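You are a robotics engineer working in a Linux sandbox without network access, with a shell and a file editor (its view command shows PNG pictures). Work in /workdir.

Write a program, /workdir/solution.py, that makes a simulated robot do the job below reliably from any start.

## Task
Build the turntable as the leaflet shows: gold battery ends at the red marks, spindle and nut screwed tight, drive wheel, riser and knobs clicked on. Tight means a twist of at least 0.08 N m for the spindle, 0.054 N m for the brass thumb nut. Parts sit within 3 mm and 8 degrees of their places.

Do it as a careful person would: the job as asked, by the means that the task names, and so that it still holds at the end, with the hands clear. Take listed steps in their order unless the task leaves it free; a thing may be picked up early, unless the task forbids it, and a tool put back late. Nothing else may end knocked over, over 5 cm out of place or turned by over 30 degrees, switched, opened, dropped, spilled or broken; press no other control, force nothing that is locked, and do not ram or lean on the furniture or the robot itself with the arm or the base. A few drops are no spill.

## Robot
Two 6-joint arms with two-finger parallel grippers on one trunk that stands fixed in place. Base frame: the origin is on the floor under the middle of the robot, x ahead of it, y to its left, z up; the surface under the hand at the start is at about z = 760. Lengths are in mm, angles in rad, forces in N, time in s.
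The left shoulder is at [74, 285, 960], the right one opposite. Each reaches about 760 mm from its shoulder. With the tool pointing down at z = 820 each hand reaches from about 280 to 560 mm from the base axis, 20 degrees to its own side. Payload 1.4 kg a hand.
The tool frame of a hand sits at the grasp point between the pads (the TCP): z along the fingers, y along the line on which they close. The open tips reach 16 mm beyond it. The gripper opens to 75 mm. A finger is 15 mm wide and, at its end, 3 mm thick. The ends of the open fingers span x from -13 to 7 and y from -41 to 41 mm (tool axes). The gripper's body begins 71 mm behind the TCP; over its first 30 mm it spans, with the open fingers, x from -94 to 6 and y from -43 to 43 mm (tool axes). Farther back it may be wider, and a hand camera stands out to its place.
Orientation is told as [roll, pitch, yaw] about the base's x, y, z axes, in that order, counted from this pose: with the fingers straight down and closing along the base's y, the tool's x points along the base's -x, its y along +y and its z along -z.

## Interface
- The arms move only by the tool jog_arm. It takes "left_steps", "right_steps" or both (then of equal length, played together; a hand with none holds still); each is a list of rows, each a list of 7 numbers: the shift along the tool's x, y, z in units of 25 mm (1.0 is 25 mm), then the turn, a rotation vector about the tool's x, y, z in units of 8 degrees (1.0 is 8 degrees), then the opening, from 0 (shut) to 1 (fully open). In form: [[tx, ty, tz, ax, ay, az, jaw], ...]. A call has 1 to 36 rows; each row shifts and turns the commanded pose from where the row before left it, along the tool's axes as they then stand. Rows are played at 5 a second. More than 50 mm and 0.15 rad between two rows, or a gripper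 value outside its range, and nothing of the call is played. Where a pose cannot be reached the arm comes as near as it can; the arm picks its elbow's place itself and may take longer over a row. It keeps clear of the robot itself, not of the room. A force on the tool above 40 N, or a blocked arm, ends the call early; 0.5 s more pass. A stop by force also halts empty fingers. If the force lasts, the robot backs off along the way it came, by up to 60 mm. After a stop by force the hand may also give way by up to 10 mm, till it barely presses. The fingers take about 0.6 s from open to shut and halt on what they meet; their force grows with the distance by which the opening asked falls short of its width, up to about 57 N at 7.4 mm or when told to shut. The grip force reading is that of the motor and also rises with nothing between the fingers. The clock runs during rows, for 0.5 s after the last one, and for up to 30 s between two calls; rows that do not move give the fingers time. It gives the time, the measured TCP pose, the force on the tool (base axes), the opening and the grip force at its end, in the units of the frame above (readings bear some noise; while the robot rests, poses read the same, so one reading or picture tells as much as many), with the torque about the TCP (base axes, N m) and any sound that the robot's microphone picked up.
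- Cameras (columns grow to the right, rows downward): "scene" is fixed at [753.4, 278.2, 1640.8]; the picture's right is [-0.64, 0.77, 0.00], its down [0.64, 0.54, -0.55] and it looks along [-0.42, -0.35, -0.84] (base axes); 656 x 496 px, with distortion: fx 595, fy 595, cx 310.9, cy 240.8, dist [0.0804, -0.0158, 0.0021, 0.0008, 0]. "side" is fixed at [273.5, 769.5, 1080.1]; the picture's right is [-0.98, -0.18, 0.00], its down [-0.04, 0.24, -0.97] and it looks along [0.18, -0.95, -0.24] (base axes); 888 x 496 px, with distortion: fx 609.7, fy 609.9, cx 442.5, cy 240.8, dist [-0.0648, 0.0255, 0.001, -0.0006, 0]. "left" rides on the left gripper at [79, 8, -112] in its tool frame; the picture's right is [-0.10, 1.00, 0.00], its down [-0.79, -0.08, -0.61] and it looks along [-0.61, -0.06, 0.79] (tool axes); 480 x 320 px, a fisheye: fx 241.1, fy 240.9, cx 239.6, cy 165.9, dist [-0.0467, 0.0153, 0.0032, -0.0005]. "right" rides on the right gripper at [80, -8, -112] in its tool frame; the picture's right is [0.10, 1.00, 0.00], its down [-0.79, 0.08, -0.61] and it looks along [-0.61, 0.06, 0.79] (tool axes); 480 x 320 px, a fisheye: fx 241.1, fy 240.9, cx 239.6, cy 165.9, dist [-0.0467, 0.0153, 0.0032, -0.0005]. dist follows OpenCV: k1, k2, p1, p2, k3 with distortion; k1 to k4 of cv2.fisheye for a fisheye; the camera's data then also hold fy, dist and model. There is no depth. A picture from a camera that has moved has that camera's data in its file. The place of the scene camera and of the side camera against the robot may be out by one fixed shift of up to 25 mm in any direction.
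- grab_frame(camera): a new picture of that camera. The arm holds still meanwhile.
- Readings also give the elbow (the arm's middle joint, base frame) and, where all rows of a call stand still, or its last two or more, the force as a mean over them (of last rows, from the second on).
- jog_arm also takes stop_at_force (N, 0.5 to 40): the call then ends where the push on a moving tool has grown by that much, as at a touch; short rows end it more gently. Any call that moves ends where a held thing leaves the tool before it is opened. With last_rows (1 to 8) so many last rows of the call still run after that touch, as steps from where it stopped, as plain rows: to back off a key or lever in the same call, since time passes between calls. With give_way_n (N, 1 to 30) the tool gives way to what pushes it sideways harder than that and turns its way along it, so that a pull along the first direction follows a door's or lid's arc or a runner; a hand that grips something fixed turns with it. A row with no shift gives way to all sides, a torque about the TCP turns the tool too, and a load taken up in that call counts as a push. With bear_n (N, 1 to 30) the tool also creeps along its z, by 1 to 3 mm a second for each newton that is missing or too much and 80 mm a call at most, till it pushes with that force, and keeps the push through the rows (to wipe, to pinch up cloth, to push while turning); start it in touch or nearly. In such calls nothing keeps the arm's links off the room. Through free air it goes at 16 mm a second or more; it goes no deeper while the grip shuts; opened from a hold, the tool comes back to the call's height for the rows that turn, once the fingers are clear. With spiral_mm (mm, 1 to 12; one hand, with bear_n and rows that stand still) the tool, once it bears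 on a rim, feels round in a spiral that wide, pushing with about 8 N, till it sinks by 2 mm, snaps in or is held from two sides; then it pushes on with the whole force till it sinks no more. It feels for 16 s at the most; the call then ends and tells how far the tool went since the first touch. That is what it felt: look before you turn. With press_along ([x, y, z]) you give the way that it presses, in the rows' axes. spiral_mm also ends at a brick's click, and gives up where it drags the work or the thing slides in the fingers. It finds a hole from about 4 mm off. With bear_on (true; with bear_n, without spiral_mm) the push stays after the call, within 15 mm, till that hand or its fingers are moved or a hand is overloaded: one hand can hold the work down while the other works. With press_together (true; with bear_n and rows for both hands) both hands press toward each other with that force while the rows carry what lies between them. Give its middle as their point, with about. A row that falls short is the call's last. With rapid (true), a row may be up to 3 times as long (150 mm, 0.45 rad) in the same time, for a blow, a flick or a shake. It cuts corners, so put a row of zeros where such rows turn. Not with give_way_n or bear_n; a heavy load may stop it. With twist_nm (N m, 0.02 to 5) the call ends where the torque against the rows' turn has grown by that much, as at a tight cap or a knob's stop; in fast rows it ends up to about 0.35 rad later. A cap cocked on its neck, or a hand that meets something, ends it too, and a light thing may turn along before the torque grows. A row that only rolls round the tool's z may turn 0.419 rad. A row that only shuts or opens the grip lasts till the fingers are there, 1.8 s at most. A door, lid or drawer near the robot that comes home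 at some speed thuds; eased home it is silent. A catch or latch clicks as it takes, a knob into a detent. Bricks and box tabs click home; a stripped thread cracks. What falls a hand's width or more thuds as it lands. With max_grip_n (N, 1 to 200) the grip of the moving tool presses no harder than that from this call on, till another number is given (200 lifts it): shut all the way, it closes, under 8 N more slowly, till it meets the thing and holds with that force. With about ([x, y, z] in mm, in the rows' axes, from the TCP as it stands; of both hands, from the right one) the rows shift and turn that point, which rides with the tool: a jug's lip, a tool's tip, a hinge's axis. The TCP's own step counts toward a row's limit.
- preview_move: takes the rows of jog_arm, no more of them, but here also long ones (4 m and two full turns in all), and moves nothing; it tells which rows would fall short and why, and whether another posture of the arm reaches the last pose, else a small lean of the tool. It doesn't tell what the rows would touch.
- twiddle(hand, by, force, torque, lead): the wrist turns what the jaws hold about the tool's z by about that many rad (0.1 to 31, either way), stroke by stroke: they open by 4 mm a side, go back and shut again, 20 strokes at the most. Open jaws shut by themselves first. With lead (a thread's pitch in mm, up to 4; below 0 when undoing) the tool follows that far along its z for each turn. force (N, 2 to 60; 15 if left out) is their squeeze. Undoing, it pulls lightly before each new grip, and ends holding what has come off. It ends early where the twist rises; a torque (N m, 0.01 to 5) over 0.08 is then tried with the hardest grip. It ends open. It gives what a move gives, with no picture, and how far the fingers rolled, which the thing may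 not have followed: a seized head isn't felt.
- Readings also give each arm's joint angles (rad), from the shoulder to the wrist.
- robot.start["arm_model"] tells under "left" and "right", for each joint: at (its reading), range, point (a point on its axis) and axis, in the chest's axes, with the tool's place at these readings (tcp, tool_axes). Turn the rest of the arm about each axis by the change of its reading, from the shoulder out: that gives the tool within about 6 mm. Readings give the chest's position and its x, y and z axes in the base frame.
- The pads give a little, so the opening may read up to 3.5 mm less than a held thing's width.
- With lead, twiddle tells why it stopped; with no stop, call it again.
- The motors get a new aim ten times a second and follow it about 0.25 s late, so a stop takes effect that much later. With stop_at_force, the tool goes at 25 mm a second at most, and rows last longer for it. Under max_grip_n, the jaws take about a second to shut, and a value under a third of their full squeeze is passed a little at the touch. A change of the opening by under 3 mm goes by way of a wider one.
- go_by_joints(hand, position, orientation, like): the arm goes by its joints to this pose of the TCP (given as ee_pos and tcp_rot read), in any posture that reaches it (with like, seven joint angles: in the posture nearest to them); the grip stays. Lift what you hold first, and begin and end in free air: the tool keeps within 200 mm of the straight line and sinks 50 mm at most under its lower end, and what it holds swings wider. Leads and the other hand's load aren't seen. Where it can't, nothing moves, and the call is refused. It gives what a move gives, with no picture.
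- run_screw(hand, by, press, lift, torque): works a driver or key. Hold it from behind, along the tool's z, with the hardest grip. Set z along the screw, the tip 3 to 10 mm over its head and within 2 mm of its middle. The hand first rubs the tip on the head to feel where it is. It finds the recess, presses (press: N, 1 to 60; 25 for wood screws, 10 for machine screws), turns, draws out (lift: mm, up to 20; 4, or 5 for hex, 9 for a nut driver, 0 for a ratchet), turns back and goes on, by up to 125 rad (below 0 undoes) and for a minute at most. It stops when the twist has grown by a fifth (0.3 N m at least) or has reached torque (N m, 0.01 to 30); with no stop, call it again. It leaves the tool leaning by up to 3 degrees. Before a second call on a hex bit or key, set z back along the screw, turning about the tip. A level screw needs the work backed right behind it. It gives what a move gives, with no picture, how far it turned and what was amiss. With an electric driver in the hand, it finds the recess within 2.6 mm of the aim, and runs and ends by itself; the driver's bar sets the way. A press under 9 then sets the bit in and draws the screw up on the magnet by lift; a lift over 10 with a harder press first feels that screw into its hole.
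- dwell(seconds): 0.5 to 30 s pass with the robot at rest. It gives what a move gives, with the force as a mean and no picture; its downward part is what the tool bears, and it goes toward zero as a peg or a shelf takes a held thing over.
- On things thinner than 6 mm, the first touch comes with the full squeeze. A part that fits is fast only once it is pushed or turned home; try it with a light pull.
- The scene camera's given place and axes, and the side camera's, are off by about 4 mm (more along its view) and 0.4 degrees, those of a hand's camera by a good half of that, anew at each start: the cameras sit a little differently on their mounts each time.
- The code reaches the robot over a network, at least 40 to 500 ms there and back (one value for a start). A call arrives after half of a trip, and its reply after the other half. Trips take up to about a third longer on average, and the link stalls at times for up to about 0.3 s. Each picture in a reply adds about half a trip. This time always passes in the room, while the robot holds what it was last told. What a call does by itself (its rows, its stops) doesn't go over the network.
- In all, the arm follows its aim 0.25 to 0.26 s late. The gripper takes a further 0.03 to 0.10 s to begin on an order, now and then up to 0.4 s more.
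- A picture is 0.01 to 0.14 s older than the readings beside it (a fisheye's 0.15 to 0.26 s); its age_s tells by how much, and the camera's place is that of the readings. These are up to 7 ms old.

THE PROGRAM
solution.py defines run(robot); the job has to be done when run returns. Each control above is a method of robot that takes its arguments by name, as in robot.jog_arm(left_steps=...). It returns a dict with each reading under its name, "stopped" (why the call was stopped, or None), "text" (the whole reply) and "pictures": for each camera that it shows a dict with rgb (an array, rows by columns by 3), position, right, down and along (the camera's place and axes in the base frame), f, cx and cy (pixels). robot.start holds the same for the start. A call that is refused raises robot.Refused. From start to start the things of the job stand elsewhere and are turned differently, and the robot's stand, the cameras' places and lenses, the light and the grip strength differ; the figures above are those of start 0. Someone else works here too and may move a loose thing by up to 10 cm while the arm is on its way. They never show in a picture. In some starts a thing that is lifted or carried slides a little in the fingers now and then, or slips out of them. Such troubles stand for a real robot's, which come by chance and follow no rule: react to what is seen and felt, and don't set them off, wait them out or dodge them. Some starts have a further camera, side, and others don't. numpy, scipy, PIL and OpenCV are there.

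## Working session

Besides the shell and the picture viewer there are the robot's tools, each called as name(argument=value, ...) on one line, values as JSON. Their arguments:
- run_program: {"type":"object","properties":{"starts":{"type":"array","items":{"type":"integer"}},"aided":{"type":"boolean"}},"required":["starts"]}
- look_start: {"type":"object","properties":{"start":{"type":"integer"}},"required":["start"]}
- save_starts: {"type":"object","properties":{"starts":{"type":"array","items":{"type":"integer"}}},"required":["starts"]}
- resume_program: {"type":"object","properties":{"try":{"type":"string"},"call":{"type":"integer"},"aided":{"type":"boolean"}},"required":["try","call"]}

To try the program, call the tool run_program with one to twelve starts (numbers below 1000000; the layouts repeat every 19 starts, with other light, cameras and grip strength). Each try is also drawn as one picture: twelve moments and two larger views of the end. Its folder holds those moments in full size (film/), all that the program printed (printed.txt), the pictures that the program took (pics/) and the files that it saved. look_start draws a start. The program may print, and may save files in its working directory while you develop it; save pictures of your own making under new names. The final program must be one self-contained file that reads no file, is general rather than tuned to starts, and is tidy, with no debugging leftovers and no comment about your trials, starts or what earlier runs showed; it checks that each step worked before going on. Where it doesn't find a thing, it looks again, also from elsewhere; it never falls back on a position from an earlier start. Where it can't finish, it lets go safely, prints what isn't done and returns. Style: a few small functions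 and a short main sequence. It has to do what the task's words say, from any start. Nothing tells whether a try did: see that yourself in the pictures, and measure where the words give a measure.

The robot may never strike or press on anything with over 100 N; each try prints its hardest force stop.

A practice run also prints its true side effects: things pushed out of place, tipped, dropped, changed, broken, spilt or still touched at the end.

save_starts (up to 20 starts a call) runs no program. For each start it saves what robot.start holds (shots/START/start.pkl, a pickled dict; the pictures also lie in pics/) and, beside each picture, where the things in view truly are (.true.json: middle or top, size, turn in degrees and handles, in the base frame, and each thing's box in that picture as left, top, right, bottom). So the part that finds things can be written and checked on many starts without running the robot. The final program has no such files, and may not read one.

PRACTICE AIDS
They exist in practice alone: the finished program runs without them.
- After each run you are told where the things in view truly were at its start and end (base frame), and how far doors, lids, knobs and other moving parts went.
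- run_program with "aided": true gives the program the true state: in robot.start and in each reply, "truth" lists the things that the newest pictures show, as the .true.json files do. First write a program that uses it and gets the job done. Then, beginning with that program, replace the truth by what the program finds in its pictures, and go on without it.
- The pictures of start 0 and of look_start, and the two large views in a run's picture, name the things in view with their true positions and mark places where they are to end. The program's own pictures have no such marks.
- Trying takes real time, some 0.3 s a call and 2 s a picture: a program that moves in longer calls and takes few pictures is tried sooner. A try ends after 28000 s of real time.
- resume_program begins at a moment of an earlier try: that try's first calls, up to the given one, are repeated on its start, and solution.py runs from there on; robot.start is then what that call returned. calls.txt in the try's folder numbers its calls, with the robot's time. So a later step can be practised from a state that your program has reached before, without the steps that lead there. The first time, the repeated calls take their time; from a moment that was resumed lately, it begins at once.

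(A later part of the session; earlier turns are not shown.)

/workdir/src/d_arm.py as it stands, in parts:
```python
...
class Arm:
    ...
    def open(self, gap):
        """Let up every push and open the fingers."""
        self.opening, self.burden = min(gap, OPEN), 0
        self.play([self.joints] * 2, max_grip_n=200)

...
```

run_program(starts=[434,423,422,431,435,418,426,427,428,424])

```text
start 434: the program ran to its end; ended at 4205 s after 2739 calls; force stops 0; side effects: none; picture: runs/036_start434/film.png
truly, at the start (base frame, mm): roller middle [532.0, -42.0, 783.0], turned -90.0 degrees; roller middle [532.0, -98.0, 783.0], turned -90.0 degrees; roller middle [532.0, -154.0, 783.0], turned -90.0 degrees; roller middle [532.0, -210.0, 783.0], turned -90.0 degrees; battery middle [378.0, -41.0, 779.0], turned -90.0 degrees; battery middle [378.0, -93.0, 779.0], turned -90.0 degrees; circuit board middle [456.0, -212.0, 784.0], turned -90.0 degrees; motor middle [284.0, -224.0, 772.0], turned 175.0 degrees; ball bearing middle [358.0, 240.0, 780.0], turned -90.0 degrees; turntable platter middle [480.0, 310.0, 782.0], turned -90.0 degrees; spacer washer middle [358.0, 295.0, 779.0], turned -90.0 degrees; drive wheel middle [472.0, -90.0, 774.0], turned -57.0 degrees; spindle middle [425.0, -173.0, 799.0], turned -5.0 degrees; brass thumb nut middle [278.0, 285.0, 766.0], turned -127.0 degrees; display riser middle [363.0, 466.0, 783.0], turned 62.0 degrees; control knob middle [282.0, -110.0, 767.0], turned -37.0 degrees
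truly, at the end (base frame, mm): roller middle [508.0, 142.0, 797.0], turned -45.0 degrees; roller middle [426.0, 142.0, 797.0], turned 45.0 degrees; roller middle [508.0, 60.0, 797.0], turned -135.0 degrees; roller middle [426.0, 60.0, 797.0], turned -45.0 degrees; battery middle [468.0, 137.0, 786.0], turned 90.0 degrees; battery middle [467.0, 65.0, 786.0], turned -90.0 degrees; circuit board middle [415.0, 101.0, 793.0], turned -90.0 degrees; motor middle [527.0, 101.0, 791.0], turned -144.0 degrees; ball bearing middle [468.0, 101.0, 805.0], turned 138.0 degrees; turntable platter middle [468.0, 101.0, 812.0], turned -15.0 degrees; spacer washer middle [468.0, 101.0, 827.0], turned 74.0 degrees; drive wheel middle [527.0, 101.0, 801.0], turned -37.0 degrees; spindle middle [467.0, 101.0, 810.0], turned 17.0 degrees; brass thumb nut middle [468.0, 101.0, 835.0], turned -57.0 degrees; display riser middle [363.0, 471.0, 782.0], turned 64.0 degrees; control knob middle [282.0, -110.0, 767.0], turned -37.0 degrees
Stopped at the nut: its thread does not run. Not fitted: nut, knob, knob, riser.

start 423: the program ran to its end; ended at 1617 s after 1026 calls; force stops 0; side effects: none; picture: runs/036_start423/film.png
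truly, at the start (base frame, mm): roller middle [632.0, -142.0, 783.0], turned -90.0 degrees; roller middle [632.0, -198.0, 783.0], turned -90.0 degrees; roller middle [632.0, -254.0, 783.0], turned -90.0 degrees; roller middle [632.0, -310.0, 783.0], turned -90.0 degrees; battery middle [478.0, -141.0, 779.0], turned -90.0 degrees; battery middle [478.0, -193.0, 779.0], turned -90.0 degrees; circuit board middle [556.0, -312.0, 784.0], turned -90.0 degrees; motor middle [394.0, -108.0, 772.0], turned -49.0 degrees; ball bearing middle [458.0, 140.0, 780.0], turned -90.0 degrees; turntable platter middle [580.0, 210.0, 782.0], turned -90.0 degrees; spacer washer middle [458.0, 195.0, 779.0], turned -90.0 degrees; drive wheel middle [558.0, -197.0, 774.0], turned -90.0 degrees; spindle middle [535.0, -264.0, 799.0], turned -108.0 degrees; brass thumb nut middle [385.0, 288.0, 766.0], turned -61.0 degrees; display riser middle [514.0, 368.0, 783.0], turned -148.0 degrees; control knob middle [405.0, -162.0, 767.0], turned 70.0 degrees
truly, at the end (base frame, mm): roller middle [607.0, 41.0, 797.0], turned -45.0 degrees; roller middle [525.0, 41.0, 797.0], turned -135.0 degrees; roller middle [606.0, -41.0, 797.0], turned -135.0 degrees; roller middle [525.0, -41.0, 797.0], turned -45.0 degrees; battery middle [566.0, 35.0, 786.0], turned 90.0 degrees; battery middle [566.0, -37.0, 786.0], turned -90.0 degrees; circuit board middle [515.0, 0.0, 793.0], turned -90.0 degrees; motor middle [626.0, 0.0, 791.0], turned 11.0 degrees; ball bearing middle [566.0, 0.0, 805.0], turned -98.0 degrees; turntable platter middle [566.0, 0.0, 812.0], turned -108.0 degrees; spacer washer middle [566.0, 0.0, 827.0], turned -45.0 degrees; drive wheel middle [626.0, 0.0, 801.0], turned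 -18.0 degrees; spindle middle [566.0, 0.0, 810.0], turned -77.0 degrees; brass thumb nut middle [566.0, 0.0, 836.0], turned -14.0 degrees; display riser middle [566.0, 0.0, 831.0], turned 111.0 degrees; control knob middle [465.0, -24.0, 797.0], turned 111.0 degrees
The turntable is built.

start 422: the program ran to its end; ended at 1325 s after 743 calls; force stops 0; side effects: none; picture: runs/036_start422/film.png
truly, at the start (base frame, mm): roller middle [482.0, -42.0, 783.0], turned -90.0 degrees; roller middle [482.0, -98.0, 783.0], turned -90.0 degrees; roller middle [482.0, -154.0, 783.0], turned -90.0 degrees; roller middle [482.0, -210.0, 783.0], turned -90.0 degrees; battery middle [328.0, -41.0, 779.0], turned -90.0 degrees; battery middle [328.0, -93.0, 779.0], turned -90.0 degrees; circuit board middle [406.0, -212.0, 784.0], turned -90.0 degrees; motor middle [223.0, -154.0, 772.0], turned 86.0 degrees; ball bearing middle [308.0, 240.0, 780.0], turned -90.0 degrees; turntable platter middle [430.0, 310.0, 782.0], turned -90.0 degrees; spacer washer middle [308.0, 295.0, 779.0], turned -90.0 degrees; drive wheel middle [405.0, -56.0, 774.0], turned -132.0 degrees; spindle middle [365.0, -170.0, 799.0], turned -2.0 degrees; brass thumb nut middle [267.0, 322.0, 766.0], turned -64.0 degrees; display riser middle [300.0, 508.0, 777.0], turned 126.0 degrees; control knob middle [308.0, -170.0, 776.0], turned 77.0 degrees
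truly, at the end (base frame, mm): roller middle [457.0, 141.0, 797.0], turned -45.0 degrees; roller middle [375.0, 141.0, 797.0], turned 45.0 degrees; roller middle [458.0, 59.0, 797.0], turned -135.0 degrees; roller middle [375.0, 59.0, 797.0], turned -45.0 degrees; battery middle [416.0, 136.0, 786.0], turned 90.0 degrees; battery middle [416.0, 65.0, 786.0], turned -90.0 degrees; circuit board middle [364.0, 100.0, 793.0], turned -90.0 degrees; motor middle [476.0, 100.0, 791.0], turned 176.0 degrees; ball bearing middle [416.0, 100.0, 805.0], turned -19.0 degrees; turntable platter middle [416.0, 100.0, 812.0], turned -111.0 degrees; spacer washer middle [416.0, 101.0, 827.0], turned 150.0 degrees; drive wheel middle [476.0, 100.0, 801.0], turned -112.0 degrees; spindle middle [416.0, 100.0, 810.0], turned 28.0 degrees; brass thumb nut middle [416.0, 100.0, 836.0], turned 172.0 degrees; display riser middle [416.0, 100.0, 831.0], turned 25.0 degrees; control knob middle [315.0, 124.0, 797.0], turned -143.0 degrees
The turntable is built.

start 431: the program ran to its end; ended at 1343 s after 788 calls; force stops 0; side effects: none; picture: runs/036_start431/film.png
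truly, at the start (base frame, mm): roller middle [432.0, 8.0, 783.0], turned -90.0 degrees; roller middle [432.0, -48.0, 783.0], turned -90.0 degrees; roller middle [432.0, -104.0, 783.0], turned -90.0 degrees; roller middle [432.0, -160.0, 783.0], turned -90.0 degrees; battery middle [278.0, 9.0, 779.0], turned -90.0 degrees; battery middle [278.0, -43.0, 779.0], turned -90.0 degrees; circuit board middle [356.0, -162.0, 784.0], turned -90.0 degrees; motor middle [218.0, 178.0, 772.0], turned 84.0 degrees; ball bearing middle [258.0, 290.0, 780.0], turned -90.0 degrees; turntable platter middle [392.0, 438.0, 782.0], turned 172.0 degrees; spacer washer middle [258.0, 345.0, 779.0], turned -90.0 degrees; drive wheel middle [358.0, -47.0, 774.0], turned -90.0 degrees; spindle middle [388.0, -89.0, 799.0], turned -146.0 degrees; brass thumb nut middle [210.0, 428.0, 766.0], turned 133.0 degrees; display riser middle [231.0, 560.0, 777.0], turned -62.0 degrees; control knob middle [216.0, -68.0, 767.0], turned 125.0 degrees
truly, at the end (base frame, mm): roller middle [407.0, 191.0, 797.0], turned -45.0 degrees; roller middle [325.0, 192.0, 797.0], turned -135.0 degrees; roller middle [407.0, 109.0, 797.0], turned -135.0 degrees; roller middle [326.0, 109.0, 797.0], turned -45.0 degrees; battery middle [366.0, 186.0, 786.0], turned 90.0 degrees; battery middle [366.0, 114.0, 786.0], turned -90.0 degrees; circuit board middle [314.0, 150.0, 793.0], turned -90.0 degrees; motor middle [427.0, 150.0, 791.0], turned -19.0 degrees; ball bearing middle [366.0, 150.0, 805.0], turned 157.0 degrees; turntable platter middle [366.0, 150.0, 812.0], turned -92.0 degrees; spacer washer middle [366.0, 150.0, 827.0], turned 147.0 degrees; drive wheel middle [427.0, 150.0, 801.0], turned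 -51.0 degrees; spindle middle [367.0, 150.0, 810.0], turned -106.0 degrees; brass thumb nut middle [367.0, 150.0, 836.0], turned -1.0 degrees; display riser middle [366.0, 150.0, 831.0], turned -42.0 degrees; control knob middle [266.0, 126.0, 797.0], turned 56.0 degrees
The turntable is built.

start 435: the program ran to its end; ended at 1340 s after 726 calls; force stops 0; side effects: none; picture: runs/036_start435/film.png
truly, at the start (base frame, mm): roller middle [482.0, 58.0, 783.0], turned -90.0 degrees; roller middle [482.0, 2.0, 783.0], turned -90.0 degrees; roller middle [482.0, -54.0, 783.0], turned -90.0 degrees; roller middle [482.0, -110.0, 783.0], turned -90.0 degrees; battery middle [328.0, 59.0, 779.0], turned -90.0 degrees; battery middle [328.0, 7.0, 779.0], turned -90.0 degrees; circuit board middle [406.0, -112.0, 784.0], turned -90.0 degrees; motor middle [233.0, -223.0, 772.0], turned -17.0 degrees; ball bearing middle [308.0, 340.0, 780.0], turned -90.0 degrees; turntable platter middle [430.0, 410.0, 782.0], turned -90.0 degrees; spacer washer middle [308.0, 395.0, 779.0], turned -90.0 degrees; drive wheel middle [409.0, -10.0, 774.0], turned 170.0 degrees; spindle middle [367.0, -89.0, 799.0], turned -177.0 degrees; brass thumb nut middle [241.0, 339.0, 766.0], turned -52.0 degrees; display riser middle [277.0, 563.0, 782.0], turned -49.0 degrees; control knob middle [283.0, -36.0, 776.0], turned 116.0 degrees
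truly, at the end (base frame, mm): roller middle [457.0, 241.0, 797.0], turned -45.0 degrees; roller middle [375.0, 241.0, 797.0], turned -135.0 degrees; roller middle [457.0, 160.0, 797.0], turned -135.0 degrees; roller middle [376.0, 159.0, 797.0], turned -45.0 degrees; battery middle [416.0, 236.0, 786.0], turned 91.0 degrees; battery middle [416.0, 164.0, 786.0], turned -90.0 degrees; circuit board middle [364.0, 200.0, 793.0], turned -90.0 degrees; motor middle [476.0, 200.0, 791.0], turned 74.0 degrees; ball bearing middle [417.0, 200.0, 805.0], turned -31.0 degrees; turntable platter middle [416.0, 200.0, 812.0], turned -120.0 degrees; spacer washer middle [416.0, 200.0, 827.0], turned -40.0 degrees; drive wheel middle [476.0, 200.0, 801.0], turned -170.0 degrees; spindle middle [416.0, 200.0, 810.0], turned -158.0 degrees; brass thumb nut middle [416.0, 200.0, 836.0], turned 1.0 degrees; display riser middle [416.0, 200.0, 831.0], turned 172.0 degrees; control knob middle [315.0, 176.0, 797.0], turned 25.0 degrees
The turntable is built.

start 418: the program ran to its end; ended at 1601 s after 908 calls; force stops 0; side effects: none; picture: runs/036_start418/film.png
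truly, at the start (base frame, mm): roller middle [532.0, -142.0, 783.0], turned -90.0 degrees; roller middle [532.0, -198.0, 783.0], turned -90.0 degrees; roller middle [532.0, -254.0, 783.0], turned -90.0 degrees; roller middle [532.0, -310.0, 783.0], turned -90.0 degrees; battery middle [378.0, -141.0, 779.0], turned -90.0 degrees; battery middle [378.0, -193.0, 779.0], turned -90.0 degrees; circuit board middle [456.0, -312.0, 784.0], turned -90.0 degrees; motor middle [492.0, -431.0, 772.0], turned -37.0 degrees; ball bearing middle [358.0, 140.0, 780.0], turned -90.0 degrees; turntable platter middle [480.0, 210.0, 782.0], turned -90.0 degrees; spacer washer middle [358.0, 195.0, 779.0], turned -90.0 degrees; drive wheel middle [458.0, -197.0, 774.0], turned -90.0 degrees; spindle middle [411.0, -262.0, 799.0], turned -171.0 degrees; brass thumb nut middle [317.0, 164.0, 766.0], turned -115.0 degrees; display riser middle [334.0, 288.0, 786.0], turned 95.0 degrees; control knob middle [378.0, -250.0, 776.0], turned -90.0 degrees
truly, at the end (base frame, mm): roller middle [508.0, 40.0, 797.0], turned -45.0 degrees; roller middle [426.0, 41.0, 797.0], turned -135.0 degrees; roller middle [508.0, -42.0, 797.0], turned -135.0 degrees; roller middle [425.0, -42.0, 797.0], turned -45.0 degrees; battery middle [466.0, 35.0, 786.0], turned 90.0 degrees; battery middle [466.0, -37.0, 786.0], turned -90.0 degrees; circuit board middle [414.0, -1.0, 793.0], turned -90.0 degrees; motor middle [526.0, -1.0, 791.0], turned 44.0 degrees; ball bearing middle [467.0, -1.0, 805.0], turned -29.0 degrees; turntable platter middle [467.0, -1.0, 812.0], turned -120.0 degrees; spacer washer middle [467.0, -1.0, 827.0], turned -40.0 degrees; drive wheel middle [526.0, -1.0, 801.0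], turned -78.0 degrees; spindle middle [467.0, -1.0, 810.0], turned -71.0 degrees; brass thumb nut middle [467.0, -1.0, 836.0], turned -153.0 degrees; display riser middle [467.0, -1.0, 831.0], turned 149.0 degrees; control knob middle [366.0, 24.0, 797.0], turned 102.0 degrees
The turntable is built.

start 426: the program ran to its end; ended at 1673 s after 851 calls; force stops 0; side effects: none; picture: runs/036_start426/film.png
truly, at the start (base frame, mm): roller middle [532.0, -142.0, 783.0], turned -90.0 degrees; roller middle [532.0, -198.0, 783.0], turned -90.0 degrees; roller middle [532.0, -254.0, 783.0], turned -90.0 degrees; roller middle [532.0, -310.0, 783.0], turned -90.0 degrees; battery middle [378.0, -141.0, 779.0], turned -90.0 degrees; battery middle [378.0, -193.0, 779.0], turned -90.0 degrees; circuit board middle [456.0, -312.0, 784.0], turned -90.0 degrees; motor middle [283.0, -412.0, 772.0], turned -11.0 degrees; ball bearing middle [358.0, 140.0, 780.0], turned -90.0 degrees; turntable platter middle [477.0, 231.0, 782.0], turned 88.0 degrees; spacer washer middle [358.0, 195.0, 779.0], turned -90.0 degrees; drive wheel middle [462.0, -186.0, 774.0], turned -105.0 degrees; spindle middle [408.0, -246.0, 799.0], turned -78.0 degrees; brass thumb nut middle [360.0, 300.0, 775.0], turned -138.0 degrees; display riser middle [387.0, 369.0, 783.0], turned -53.0 degrees; control knob middle [333.0, -279.0, 776.0], turned -168.0 degrees
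truly, at the end (base frame, mm): roller middle [508.0, 40.0, 797.0], turned -45.0 degrees; roller middle [426.0, 41.0, 797.0], turned -136.0 degrees; roller middle [508.0, -42.0, 797.0], turned 45.0 degrees; roller middle [426.0, -41.0, 797.0], turned -45.0 degrees; battery middle [467.0, 35.0, 786.0], turned 90.0 degrees; battery middle [467.0, -36.0, 786.0], turned -90.0 degrees; circuit board middle [415.0, 0.0, 793.0], turned -90.0 degrees; motor middle [527.0, 0.0, 791.0], turned -41.0 degrees; ball bearing middle [467.0, 0.0, 805.0], turned -30.0 degrees; turntable platter middle [467.0, 0.0, 812.0], turned 55.0 degrees; spacer washer middle [467.0, 0.0, 827.0], turned -47.0 degrees; drive wheel middle [527.0, 0.0, 801.0], turned -96.0 degrees; spindle middle [467.0, 0.0, 810.0], turned -110.0 degrees; brass thumb nut middle [467.0, 0.0, 836.0], turned 99.0 degrees; display riser middle [467.0, 0.0, 831.0], turned 177.0 degrees; control knob middle [366.0, 24.0, 797.0], turned -28.0 degrees
The turntable is built.

start 427: the program ran to its end; ended at 1500 s after 764 calls; force stops 0; side effects: none; picture: runs/036_start427/film.png
truly, at the start (base frame, mm): roller middle [482.0, -142.0, 783.0], turned -90.0 degrees; roller middle [482.0, -198.0, 783.0], turned -90.0 degrees; roller middle [482.0, -254.0, 783.0], turned -90.0 degrees; roller middle [482.0, -310.0, 783.0], turned -90.0 degrees; battery middle [328.0, -141.0, 779.0], turned -90.0 degrees; battery middle [328.0, -193.0, 779.0], turned -90.0 degrees; circuit board middle [406.0, -312.0, 784.0], turned -90.0 degrees; motor middle [372.0, -384.0, 772.0], turned 111.0 degrees; ball bearing middle [308.0, 140.0, 780.0], turned -90.0 degrees; turntable platter middle [430.0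, 210.0, 782.0], turned -90.0 degrees; spacer washer middle [308.0, 195.0, 779.0], turned -90.0 degrees; drive wheel middle [408.0, -197.0, 774.0], turned -90.0 degrees; spindle middle [439.0, -261.0, 799.0], turned 19.0 degrees; brass thumb nut middle [255.0, 183.0, 766.0], turned -132.0 degrees; display riser middle [308.0, 256.0, 786.0], turned -96.0 degrees; control knob middle [366.0, -270.0, 776.0], turned -19.0 degrees
truly, at the end (base frame, mm): roller middle [458.0, 40.0, 797.0], turned -45.0 degrees; roller middle [377.0, 40.0, 797.0], turned -135.0 degrees; roller middle [458.0, -42.0, 797.0], turned -135.0 degrees; roller middle [376.0, -42.0, 797.0], turned -46.0 degrees; battery middle [417.0, 35.0, 786.0], turned 90.0 degrees; battery middle [417.0, -37.0, 786.0], turned -90.0 degrees; circuit board middle [365.0, -1.0, 793.0], turned -90.0 degrees; motor middle [477.0, -1.0, 791.0], turned -150.0 degrees; ball bearing middle [417.0, 0.0, 805.0], turned 102.0 degrees; turntable platter middle [417.0, 0.0, 812.0], turned -125.0 degrees; spacer washer middle [417.0, 0.0, 827.0], turned -23.0 degrees; drive wheel middle [477.0, -1.0, 801.0], turned -60.0 degrees; spindle middle [417.0, -1.0, 810.0], turned 50.0 degrees; brass thumb nut middle [417.0, -1.0, 836.0], turned -88.0 degrees; display riser middle [417.0, 0.0, 831.0], turned 133.0 degrees; control knob middle [316.0, 24.0, 797.0], turned 36.0 degrees
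The turntable is built.

start 428: the program ran to its end; ended at 1311 s after 713 calls; force stops 0; side effects: none; picture: runs/036_start428/film.png
truly, at the start (base frame, mm): roller middle [482.0, 8.0, 783.0], turned -90.0 degrees; roller middle [482.0, -48.0, 783.0], turned -90.0 degrees; roller middle [482.0, -104.0, 783.0], turned -90.0 degrees; roller middle [482.0, -160.0, 783.0], turned -90.0 degrees; battery middle [328.0, 9.0, 779.0], turned -90.0 degrees; battery middle [328.0, -43.0, 779.0], turned -90.0 degrees; circuit board middle [406.0, -162.0, 784.0], turned -90.0 degrees; motor middle [234.0, 29.0, 772.0], turned 20.0 degrees; ball bearing middle [308.0, 290.0, 780.0], turned -90.0 degrees; turntable platter middle [430.0, 360.0, 782.0], turned -90.0 degrees; spacer washer middle [308.0, 345.0, 779.0], turned -90.0 degrees; drive wheel middle [415.0, -36.0, 774.0], turned -32.0 degrees; spindle middle [408.0, -102.0, 801.0], turned -90.0 degrees; brass thumb nut middle [308.0, 400.0, 775.0], turned -90.0 degrees; display riser middle [382.0, 481.0, 786.0], turned -76.0 degrees; control knob middle [227.0, -92.0, 767.0], turned 47.0 degrees
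truly, at the end (base frame, mm): roller middle [457.0, 191.0, 797.0], turned -45.0 degrees; roller middle [458.0, 109.0, 797.0], turned -135.0 degrees; roller middle [376.0, 109.0, 797.0], turned -45.0 degrees; battery middle [416.0, 185.0, 786.0], turned 90.0 degrees; battery middle [416.0, 114.0, 786.0], turned -90.0 degrees; circuit board middle [365.0, 150.0, 793.0], turned -91.0 degrees; motor middle [476.0, 150.0, 791.0], turned 88.0 degrees; ball bearing middle [417.0, 150.0, 805.0], turned 170.0 degrees; turntable platter middle [417.0, 150.0, 812.0], turned 40.0 degrees; spacer washer middle [417.0, 150.0, 827.0], turned -41.0 degrees; drive wheel middle [476.0, 150.0, 801.0], turned -11.0 degrees; spindle middle [417.0, 150.0, 810.0], turned -49.0 degrees; brass thumb nut middle [417.0, 150.0, 836.0], turned 139.0 degrees; display riser middle [417.0, 150.0, 831.0], turned -148.0 degrees; control knob middle [316.0, 174.0, 797.0], turned -65.0 degrees; control knob middle [316.0, 126.0, 797.0], turned 103.0 degrees
The turntable is built.

start 424: the program ran to its end; ended at 1792 s after 1055 calls; force stops 0; side effects: none; picture: runs/036_start424/film.png
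truly, at the start (base frame, mm): roller middle [582.0, -42.0, 783.0], turned -90.0 degrees; roller middle [582.0, -98.0, 783.0], turned -90.0 degrees; roller middle [582.0, -154.0, 783.0], turned -90.0 degrees; roller middle [582.0, -210.0, 783.0], turned -90.0 degrees; battery middle [428.0, -41.0, 779.0], turned -90.0 degrees; battery middle [428.0, -93.0, 779.0], turned -90.0 degrees; circuit board middle [506.0, -212.0, 784.0], turned -90.0 degrees; motor middle [400.0, -223.0, 781.0], turned 107.0 degrees; ball bearing middle [408.0, 240.0, 780.0], turned -90.0 degrees; turntable platter middle [530.0, 310.0, 782.0], turned -90.0 degrees; spacer washer middle [408.0, 295.0, 779.0], turned -90.0 degrees; drive wheel middle [508.0, -97.0, 774.0], turned -90.0 degrees; spindle middle [529.0, -166.0, 799.0], turned 95.0 degrees; brass thumb nut middle [365.0, 337.0, 766.0], turned -136.0 degrees; display riser middle [435.0, 527.0, 777.0], turned -82.0 degrees; control knob middle [326.0, -6.0, 767.0], turned 88.0 degrees
truly, at the end (base frame, mm): roller middle [558.0, 142.0, 797.0], turned -45.0 degrees; roller middle [476.0, 141.0, 797.0], turned 45.0 degrees; roller middle [558.0, 59.0, 797.0], turned -135.0 degrees; roller middle [476.0, 59.0, 797.0], turned -45.0 degrees; battery middle [516.0, 136.0, 786.0], turned 90.0 degrees; battery middle [517.0, 64.0, 786.0], turned -90.0 degrees; circuit board middle [464.0, 100.0, 793.0], turned -90.0 degrees; motor middle [577.0, 100.0, 791.0], turned 137.0 degrees; ball bearing middle [517.0, 100.0, 805.0], turned -99.0 degrees; turntable platter middle [517.0, 100.0, 812.0], turned -109.0 degrees; spacer washer middle [517.0, 100.0, 827.0], turned -45.0 degrees; drive wheel middle [577.0, 100.0, 801.0], turned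 -100.0 degrees; spindle middle [517.0, 100.0, 810.0], turned 131.0 degrees; brass thumb nut middle [517.0, 100.0, 836.0], turned -163.0 degrees; display riser middle [517.0, 100.0, 831.0], turned -132.0 degrees; control knob middle [416.0, 76.0, 797.0], turned 95.0 degrees
The turntable is built.
```

```bash
cd /workdir; for d in runs/036_*; do echo -n "$(basename $d) $(stat -c %y $d/pics | cut -c12-16); "; done; echo; python - <<'E'
L=[l.split() for l in open('runs/036_start434/calls.txt') if l[0].isdigit()]
print({' '.join(l[3:]) for l in L})
t=[float(l[1]) for l in L]; s=''
for i in range(540,1130):
    k={'jog_arm':'j','go_by_joints':'g','grab_frame':'P','dwell':'d'}[L[i][3]]; dt=t[i]-t[i-1]
    s+=(' %sP'%L[i][0] if k=='P' else k)+('%.0f'%dt if dt>2.5 else '')
print(s)
E
```

```text
036_start418 19:09; 036_start422 19:04; 036_start423 19:11; 036_start424 19:10; 036_start426 19:11; 036_start427 19:07; 036_start428 19:04; 036_start431 19:05; 036_start434 21:22; 036_start435 19:08; 
{'go_by_joints', 'grab_frame', 'dwell', 'jog_arm'}
j 542Pggjjjj4jj6 551Pg4ggj3jjj 559Pj 561Pj6 563Pj3 565Pj7 567Pjj 570Pjjj5jj6 576Pg4ggggjj8jj6 586Pggjj8jj6 593Pg4gggjj7jj6 602Pg4jj8jj6 608Pg4jj8jj6 614Pg3jj8jj6 620Pg4jj8jj6 626Pj5j8jj6 631Pg4jj8jj6 637Pj6j8jj6 642Pg3jj8jj6 648Pgjj8jj6 654Pj7jjjjjjjjjjjjjjjjjjjjjjjjjjjjjj3 686Pjj7jj6 691Pgjjjjjjjjjjjjjjjjjjjjjjjjjjjjjjj3 724Pjj8jj6 729Pjjjjjjjjjjjjjjjjjjjjjjjjjjjjjjj3 761Pggjj7jj6 768Pggjjjjjjjjjjjjjjjjjjjjjjjjjjjjjjj3 802Pj6j8jj6 807Pg5jjjjjjjjjjjjjjjjjjjjjjjjjjjjjjjj4 841Pj 843Pj7 845Pj3 847Pj9 849Pjggggj 856Pjjj3jj6 862Pgjjjjjjjjjjjjjjjjjjjjjjjjjjjjjjj3 895Pj7j8jj6 900Pgjjjjjjjjjjjjjjjjjjjjjjjjjjjjjjj3 933Pjj8jj6 938Pg5jjjjjjjjjjjjjjjjjjjjjjjjjjjjjjj3 971Pj6j8jj6 976Pj7jjjjjjjjjjjjjjjjjjjjjjjjjjjjjj3 1008Pjj8jj7 1013Pggjjjjjjjjjjjjjjjjjjjjjjjjjjjjjjjj4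 1048Pj 1050Pj7 1052Pj3 1054Pj10 1056Pjgggj 1062Pjjj4jj6 1068Pgjjjjjjjjjjjjjjjjjjjjjjjjjjjjjjj3 1101Pg5gjj8jj6 1108Pj3jjjjjjjjjjjjjjjjjjjjj
```

```bash
cd /workdir; python - <<'E'
import glob,re
for d in sorted(glob.glob('runs/02[34589]_*')):
    L=open(d+'/notes.txt').read(); 
    if 'PLAN nut' not in L: continue
    L=L.split('PLAN nut')[-1].split('PLAN knob')[0].split('\n')
    S=[l.split()[2] for l in L if 'STROKE' in l][-2:]; st=sum('twist' in l for l in L)
    P=[l.split() for l in L if 'PROBE' in l]
    try: print(d[5:].replace('_start',':'),*S,'stops',st,'lag',[round(-float(p[3].strip('[]').split(',')[5]),1) for p in P][-7:],len(P),'F',P[-1][5],'T',P[-1][6])
    except Exception as e: pass
E
python - <<'E'
import cv2,glob,numpy as np,os
F=sorted((int(os.path.basename(f).split('_')[0]),f) for f in glob.glob('/workdir/runs/036_start434/pics/*.png'))[4:]
C=[int(l.split()[0]) for l in open('/workdir/runs/036_start434/calls.txt') if 'grab_frame' in l]; M=dict(zip(C,F)); print(len(C),len(F)); I=[]
for n in (576,626,642,648,654,686,691,724,729,761):
    im=cv2.resize(cv2.imread(M[n][1])[90:200,185:295],None,fx=2.6,fy=2.6,interpolation=cv2.INTER_CUBIC); im=(im*1.5).clip(0,255).astype(np.uint8); cv2.putText(im,str(n),(4,16),0,.55,(0,255,255),1); I.append(im)
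cv2.imwrite('/workdir/v/a.png',np.vstack([np.hstack(I[:5]),np.hstack(I[5:])]))
E
```

```text
023:52 5.55 5.96 stops 0 lag [1.6, 2.3] 2 F 32.30 T 0.33
023:55 5.63 6.01 stops 0 lag [1.8] 1 F 33.40 T 0.24
024:50 5.46 5.92 stops 0 lag [1.8] 1 F 33.40 T 0.37
024:62 5.95 6.02 stops 0 lag [0.8, 1.6, 1.7] 3 F 32.60 T 0.22
024:70 5.63 5.97 stops 0 lag [1.8] 1 F 32.40 T 0.27
024:92 5.82 6.00 stops 0 lag [1.2, 0.9, 0.8, 1.0, 2.0] 5 F 29.40 T 0.25
025:2013 5.83 6.03 stops 0 lag [1.0, 1.6, 2.7] 3 F 34.30 T 0.37
025:40 5.60 5.98 stops 0 lag [1.9] 1 F 32.90 T 0.36
025:41 5.49 5.91 stops 0 lag [1.5, 1.5, 1.1, 0.6, 0.4, 1.3, 2.0] 9 F 27.80 T 0.19
025:42 5.61 5.98 stops 0 lag [2.1] 1 F 30.30 T 0.32
025:44 6.04 6.18 stops 0 lag [1.0, 1.6] 2 F 32.70 T 0.12
028:117 5.49 5.93 stops 0 lag [1.5, 2.1] 2 F 30.40 T 0.26
028:119 5.96 6.01 stops 0 lag [1.6, 0.9, 1.4, 0.8, 0.9, 1.1, 2.1] 8 F 35.80 T 0.40
028:121 5.50 5.99 stops 0 lag [1.8] 1 F 31.80 T 0.36
028:130 5.83 5.98 stops 0 lag [1.0, 0.8, 1.2, 1.7] 4 F 30.20 T 0.21
028:2021 13.72 stops 0 lag [0.7, 0.6, 1.1, 0.5, 0.7, 1.0, 0.8] 19 F 30.20 T 0.01
028:2030 5.82 5.95 stops 0 lag [2.4] 1 F 30.70 T 0.29
028:4002 5.72 6.03 stops 0 lag [1.8] 1 F 31.40 T 0.16
029:133 5.89 6.02 stops 0 lag [1.6] 1 F 29.80 T 0.27
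029:134 5.49 6.01 stops 0 lag [0.6, 0.8, 1.3, 2.3] 4 F 33.50 T 0.26
029:141 5.99 6.06 stops 0 lag [0.8, 1.6] 2 F 30.60 T 0.18
029:142 5.82 5.94 stops 0 lag [2.5] 1 F 31.40 T 0.36
029:143 5.63 5.98 stops 0 lag [2.0] 1 F 31.90 T 0.29
029:144 5.61 5.96 stops 0 lag [2.3] 1 F 31.10 T 0.35
029:148 5.58 5.91 stops 0 lag [2.3] 1 F 32.20 T 0.27
029:151 5.57 6.05 stops 0 lag [1.3, 3.1] 2 F 30.90 T 0.35
283 283
```

View /workdir/v/a.png

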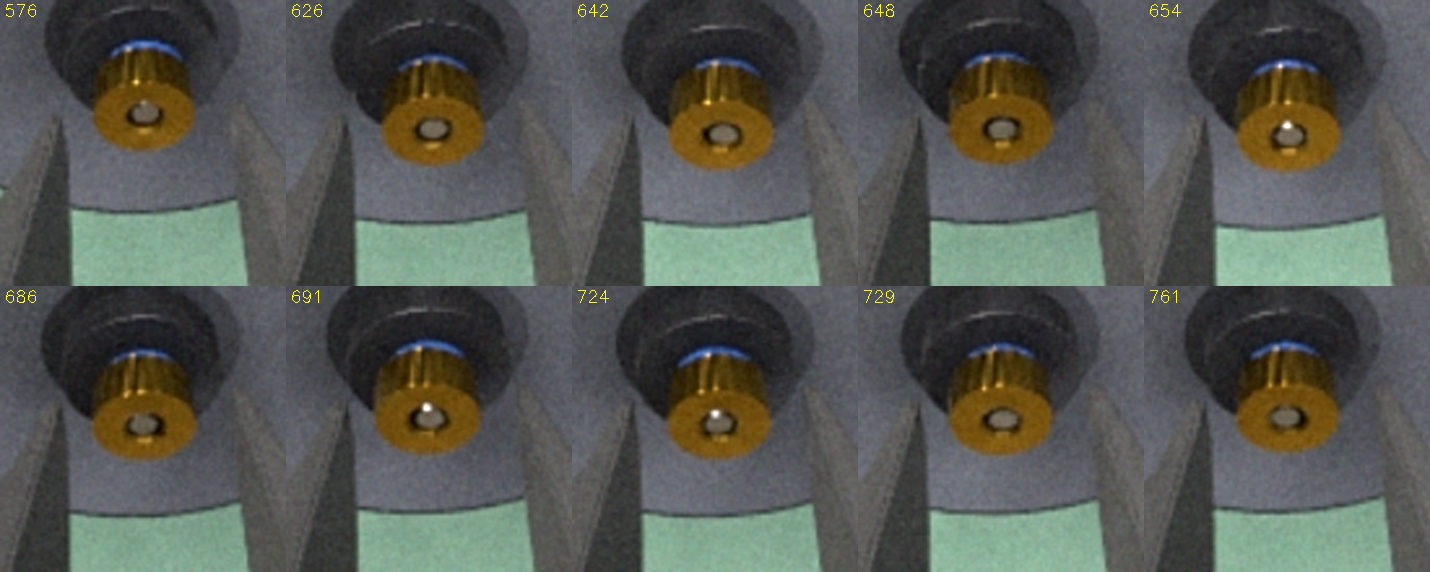

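```bash
cd /workdir; python - <<'E'
import glob,re
for d in sorted(glob.glob('runs/02[1234589]_*')):
    T=open(d+'/notes.txt').read(); o=d[5:].replace('_start',':')
    for a,b in(('PLAN nut','PLAN knob'),('PLAN spindle','PLAN bearing')):
        if a not in T: continue
        L=T[T.index(a):].split(b)[0].split('\n'); i=[k for k,l in enumerate(L) if 'swing' in l]
        if not i: continue
        if 'nut' in a: o+=' '+' '.join(('R' if 'rub' in l else '')+l.split()[-1] for l in L[:i[0]] if 'DIP' in l or 'rub' in l)[-40:]
        o+=' | '+','.join(L[k].split()[-1][:4] for k in i[:4])
    print(o)
E
awk '/PLAN nut/{p=1} p{print; n++} n>19{exit}' runs/028_start2021/notes.txt | grep -v "look " | cut -c1-120
```

```text
021:24
021:31 8,-1.8] R[0.2,1.7,-1.8] [-0.3,-0.7,-1.9] | 8.00 | 8.00
021:33 [0.6,0.4,-2.1] | 7.75,0.00 | 8.00
021:36 [0.3,1.,-2.7] | 6.87 | 7.54
022:21 [0.4,-0.1,-3.3] | 6.49 | 7.00
022:32 | 7.24
022:43 [0.5,0.4,-3.9] | 5.43 | 8.00
022:73
023:51 | 7.42,3.81,8.06,3.88
023:52 [0.3,-0.9,-2.8] | 7.18,3.72 | 7.67,-0.3
023:55 [0.6,-0.2,-3.3] | 6.63,4.19,0.60 | 7.74
023:64 [0.8,0.6,-2.3] | 7.69 | 7.99,8.15,7.93,0.09
024:1007
024:1010
024:1013
024:1019
024:50 [0.,-0.9,-3.2] | 7.30 | 6.26
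024:62 [0.2,0.2,-2.4] | 6.69 | 7.35
024:70 [0.3,-0.5,-2.8] | 7.44 | 5.60
024:92 1,-1.7] R[-0.4,0.7,-1.6] R[-0.5,1.,-1.4] | 7.58 | 7.47
025:1027
025:1035
025:2004 | 7.62
025:2013 [0.3,-1.,-2.1] | 7.69 | 7.35
025:40 [-0.1,-0.7,-2.8] | 6.94 | 7.05
025:41 [0.3,-0.8,-3.1] | 7.14 | 7.24
025:42 [0.3,-0.2,-2.3] | 7.56 | 6.96
025:44 [-0.3,0.5,-2.2] | 7.07 | 7.47
028:117 [0.9,0.4,-2.6] | 7.29 | 7.07
028:119 [0.1,-0.2,-2.8] | 6.78 | 4.65
028:121 [0.9,1.3,-2.4] | 8.11 | 8.15
028:130 [1.,1.5,-3.] | 6.87 | 7.72
028:2021 [0.2,0.4,-5.7] | -0.9,0.00,-0.3 | 8.42
028:2030 [-0.7,-0.6,-2.8] | 6.98 | 7.92
028:4002 [0.2,-1.2,-2.8] | 7.38 | 7.66
028:4007
029:133 .2,-2.3] R[0.8,0.8,-2.5] R[0.6,0.5,-2.7] | 7.14 | 6.69,-0.2
029:134 [0.8,-0.2,-2.6] | 6.93 | 9.09
029:141 [0.6,0.4,-2.1] | 7.22 | 6.64
029:142 [0.,-0.3,-2.4] | 7.26 | 8.38
029:143 [-0.3,-1.7,-3.1] | 7.33 | 7.13
029:144 [0.4,-0.3,-2.9] | 6.87 | 7.26
029:148 [-0.1,-0.5,-2.8] | 7.07 | 7.79
029:151 [0.1,-0.8,-2.4] | 7.40 | 7.34
#784 PLAN nut 13 left (-5, -20) base (-5, 70) t=1661
#786   spot nut 1.30 1.30 167 [0.1,-0.6,0.]
#789   settle 2 [-0.1,1.,-0.7]
#790   shut 23.20 21.60 [-0.2,-0.4,0.1,0.,-0.1,-0.1]
#791   spot nut 1.13 1.13 110 [-0.2,-0.2,-0.]
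#794 DROP nut 4 15 [314.7,174.2,852.6]
#795   MISHAP in travel dev drop
#797 FIND nut t=1682
#801 SEARCH nut 2 1.54 [-156.8,45.8,6.] tilt 0  cpu 1.5
#805 SEARCH nut 2 1.63 [-156.4,46.4,6.] tilt 0  cpu 1.2
#805 PLAN nut 13 left (-5, -30) base (-5, 70) t=1693
#807   spot nut 1.28 1.28 160 [-0.2,-0.4,0.]
#810   settle 2 [-0.9,0.9,-0.6]
```

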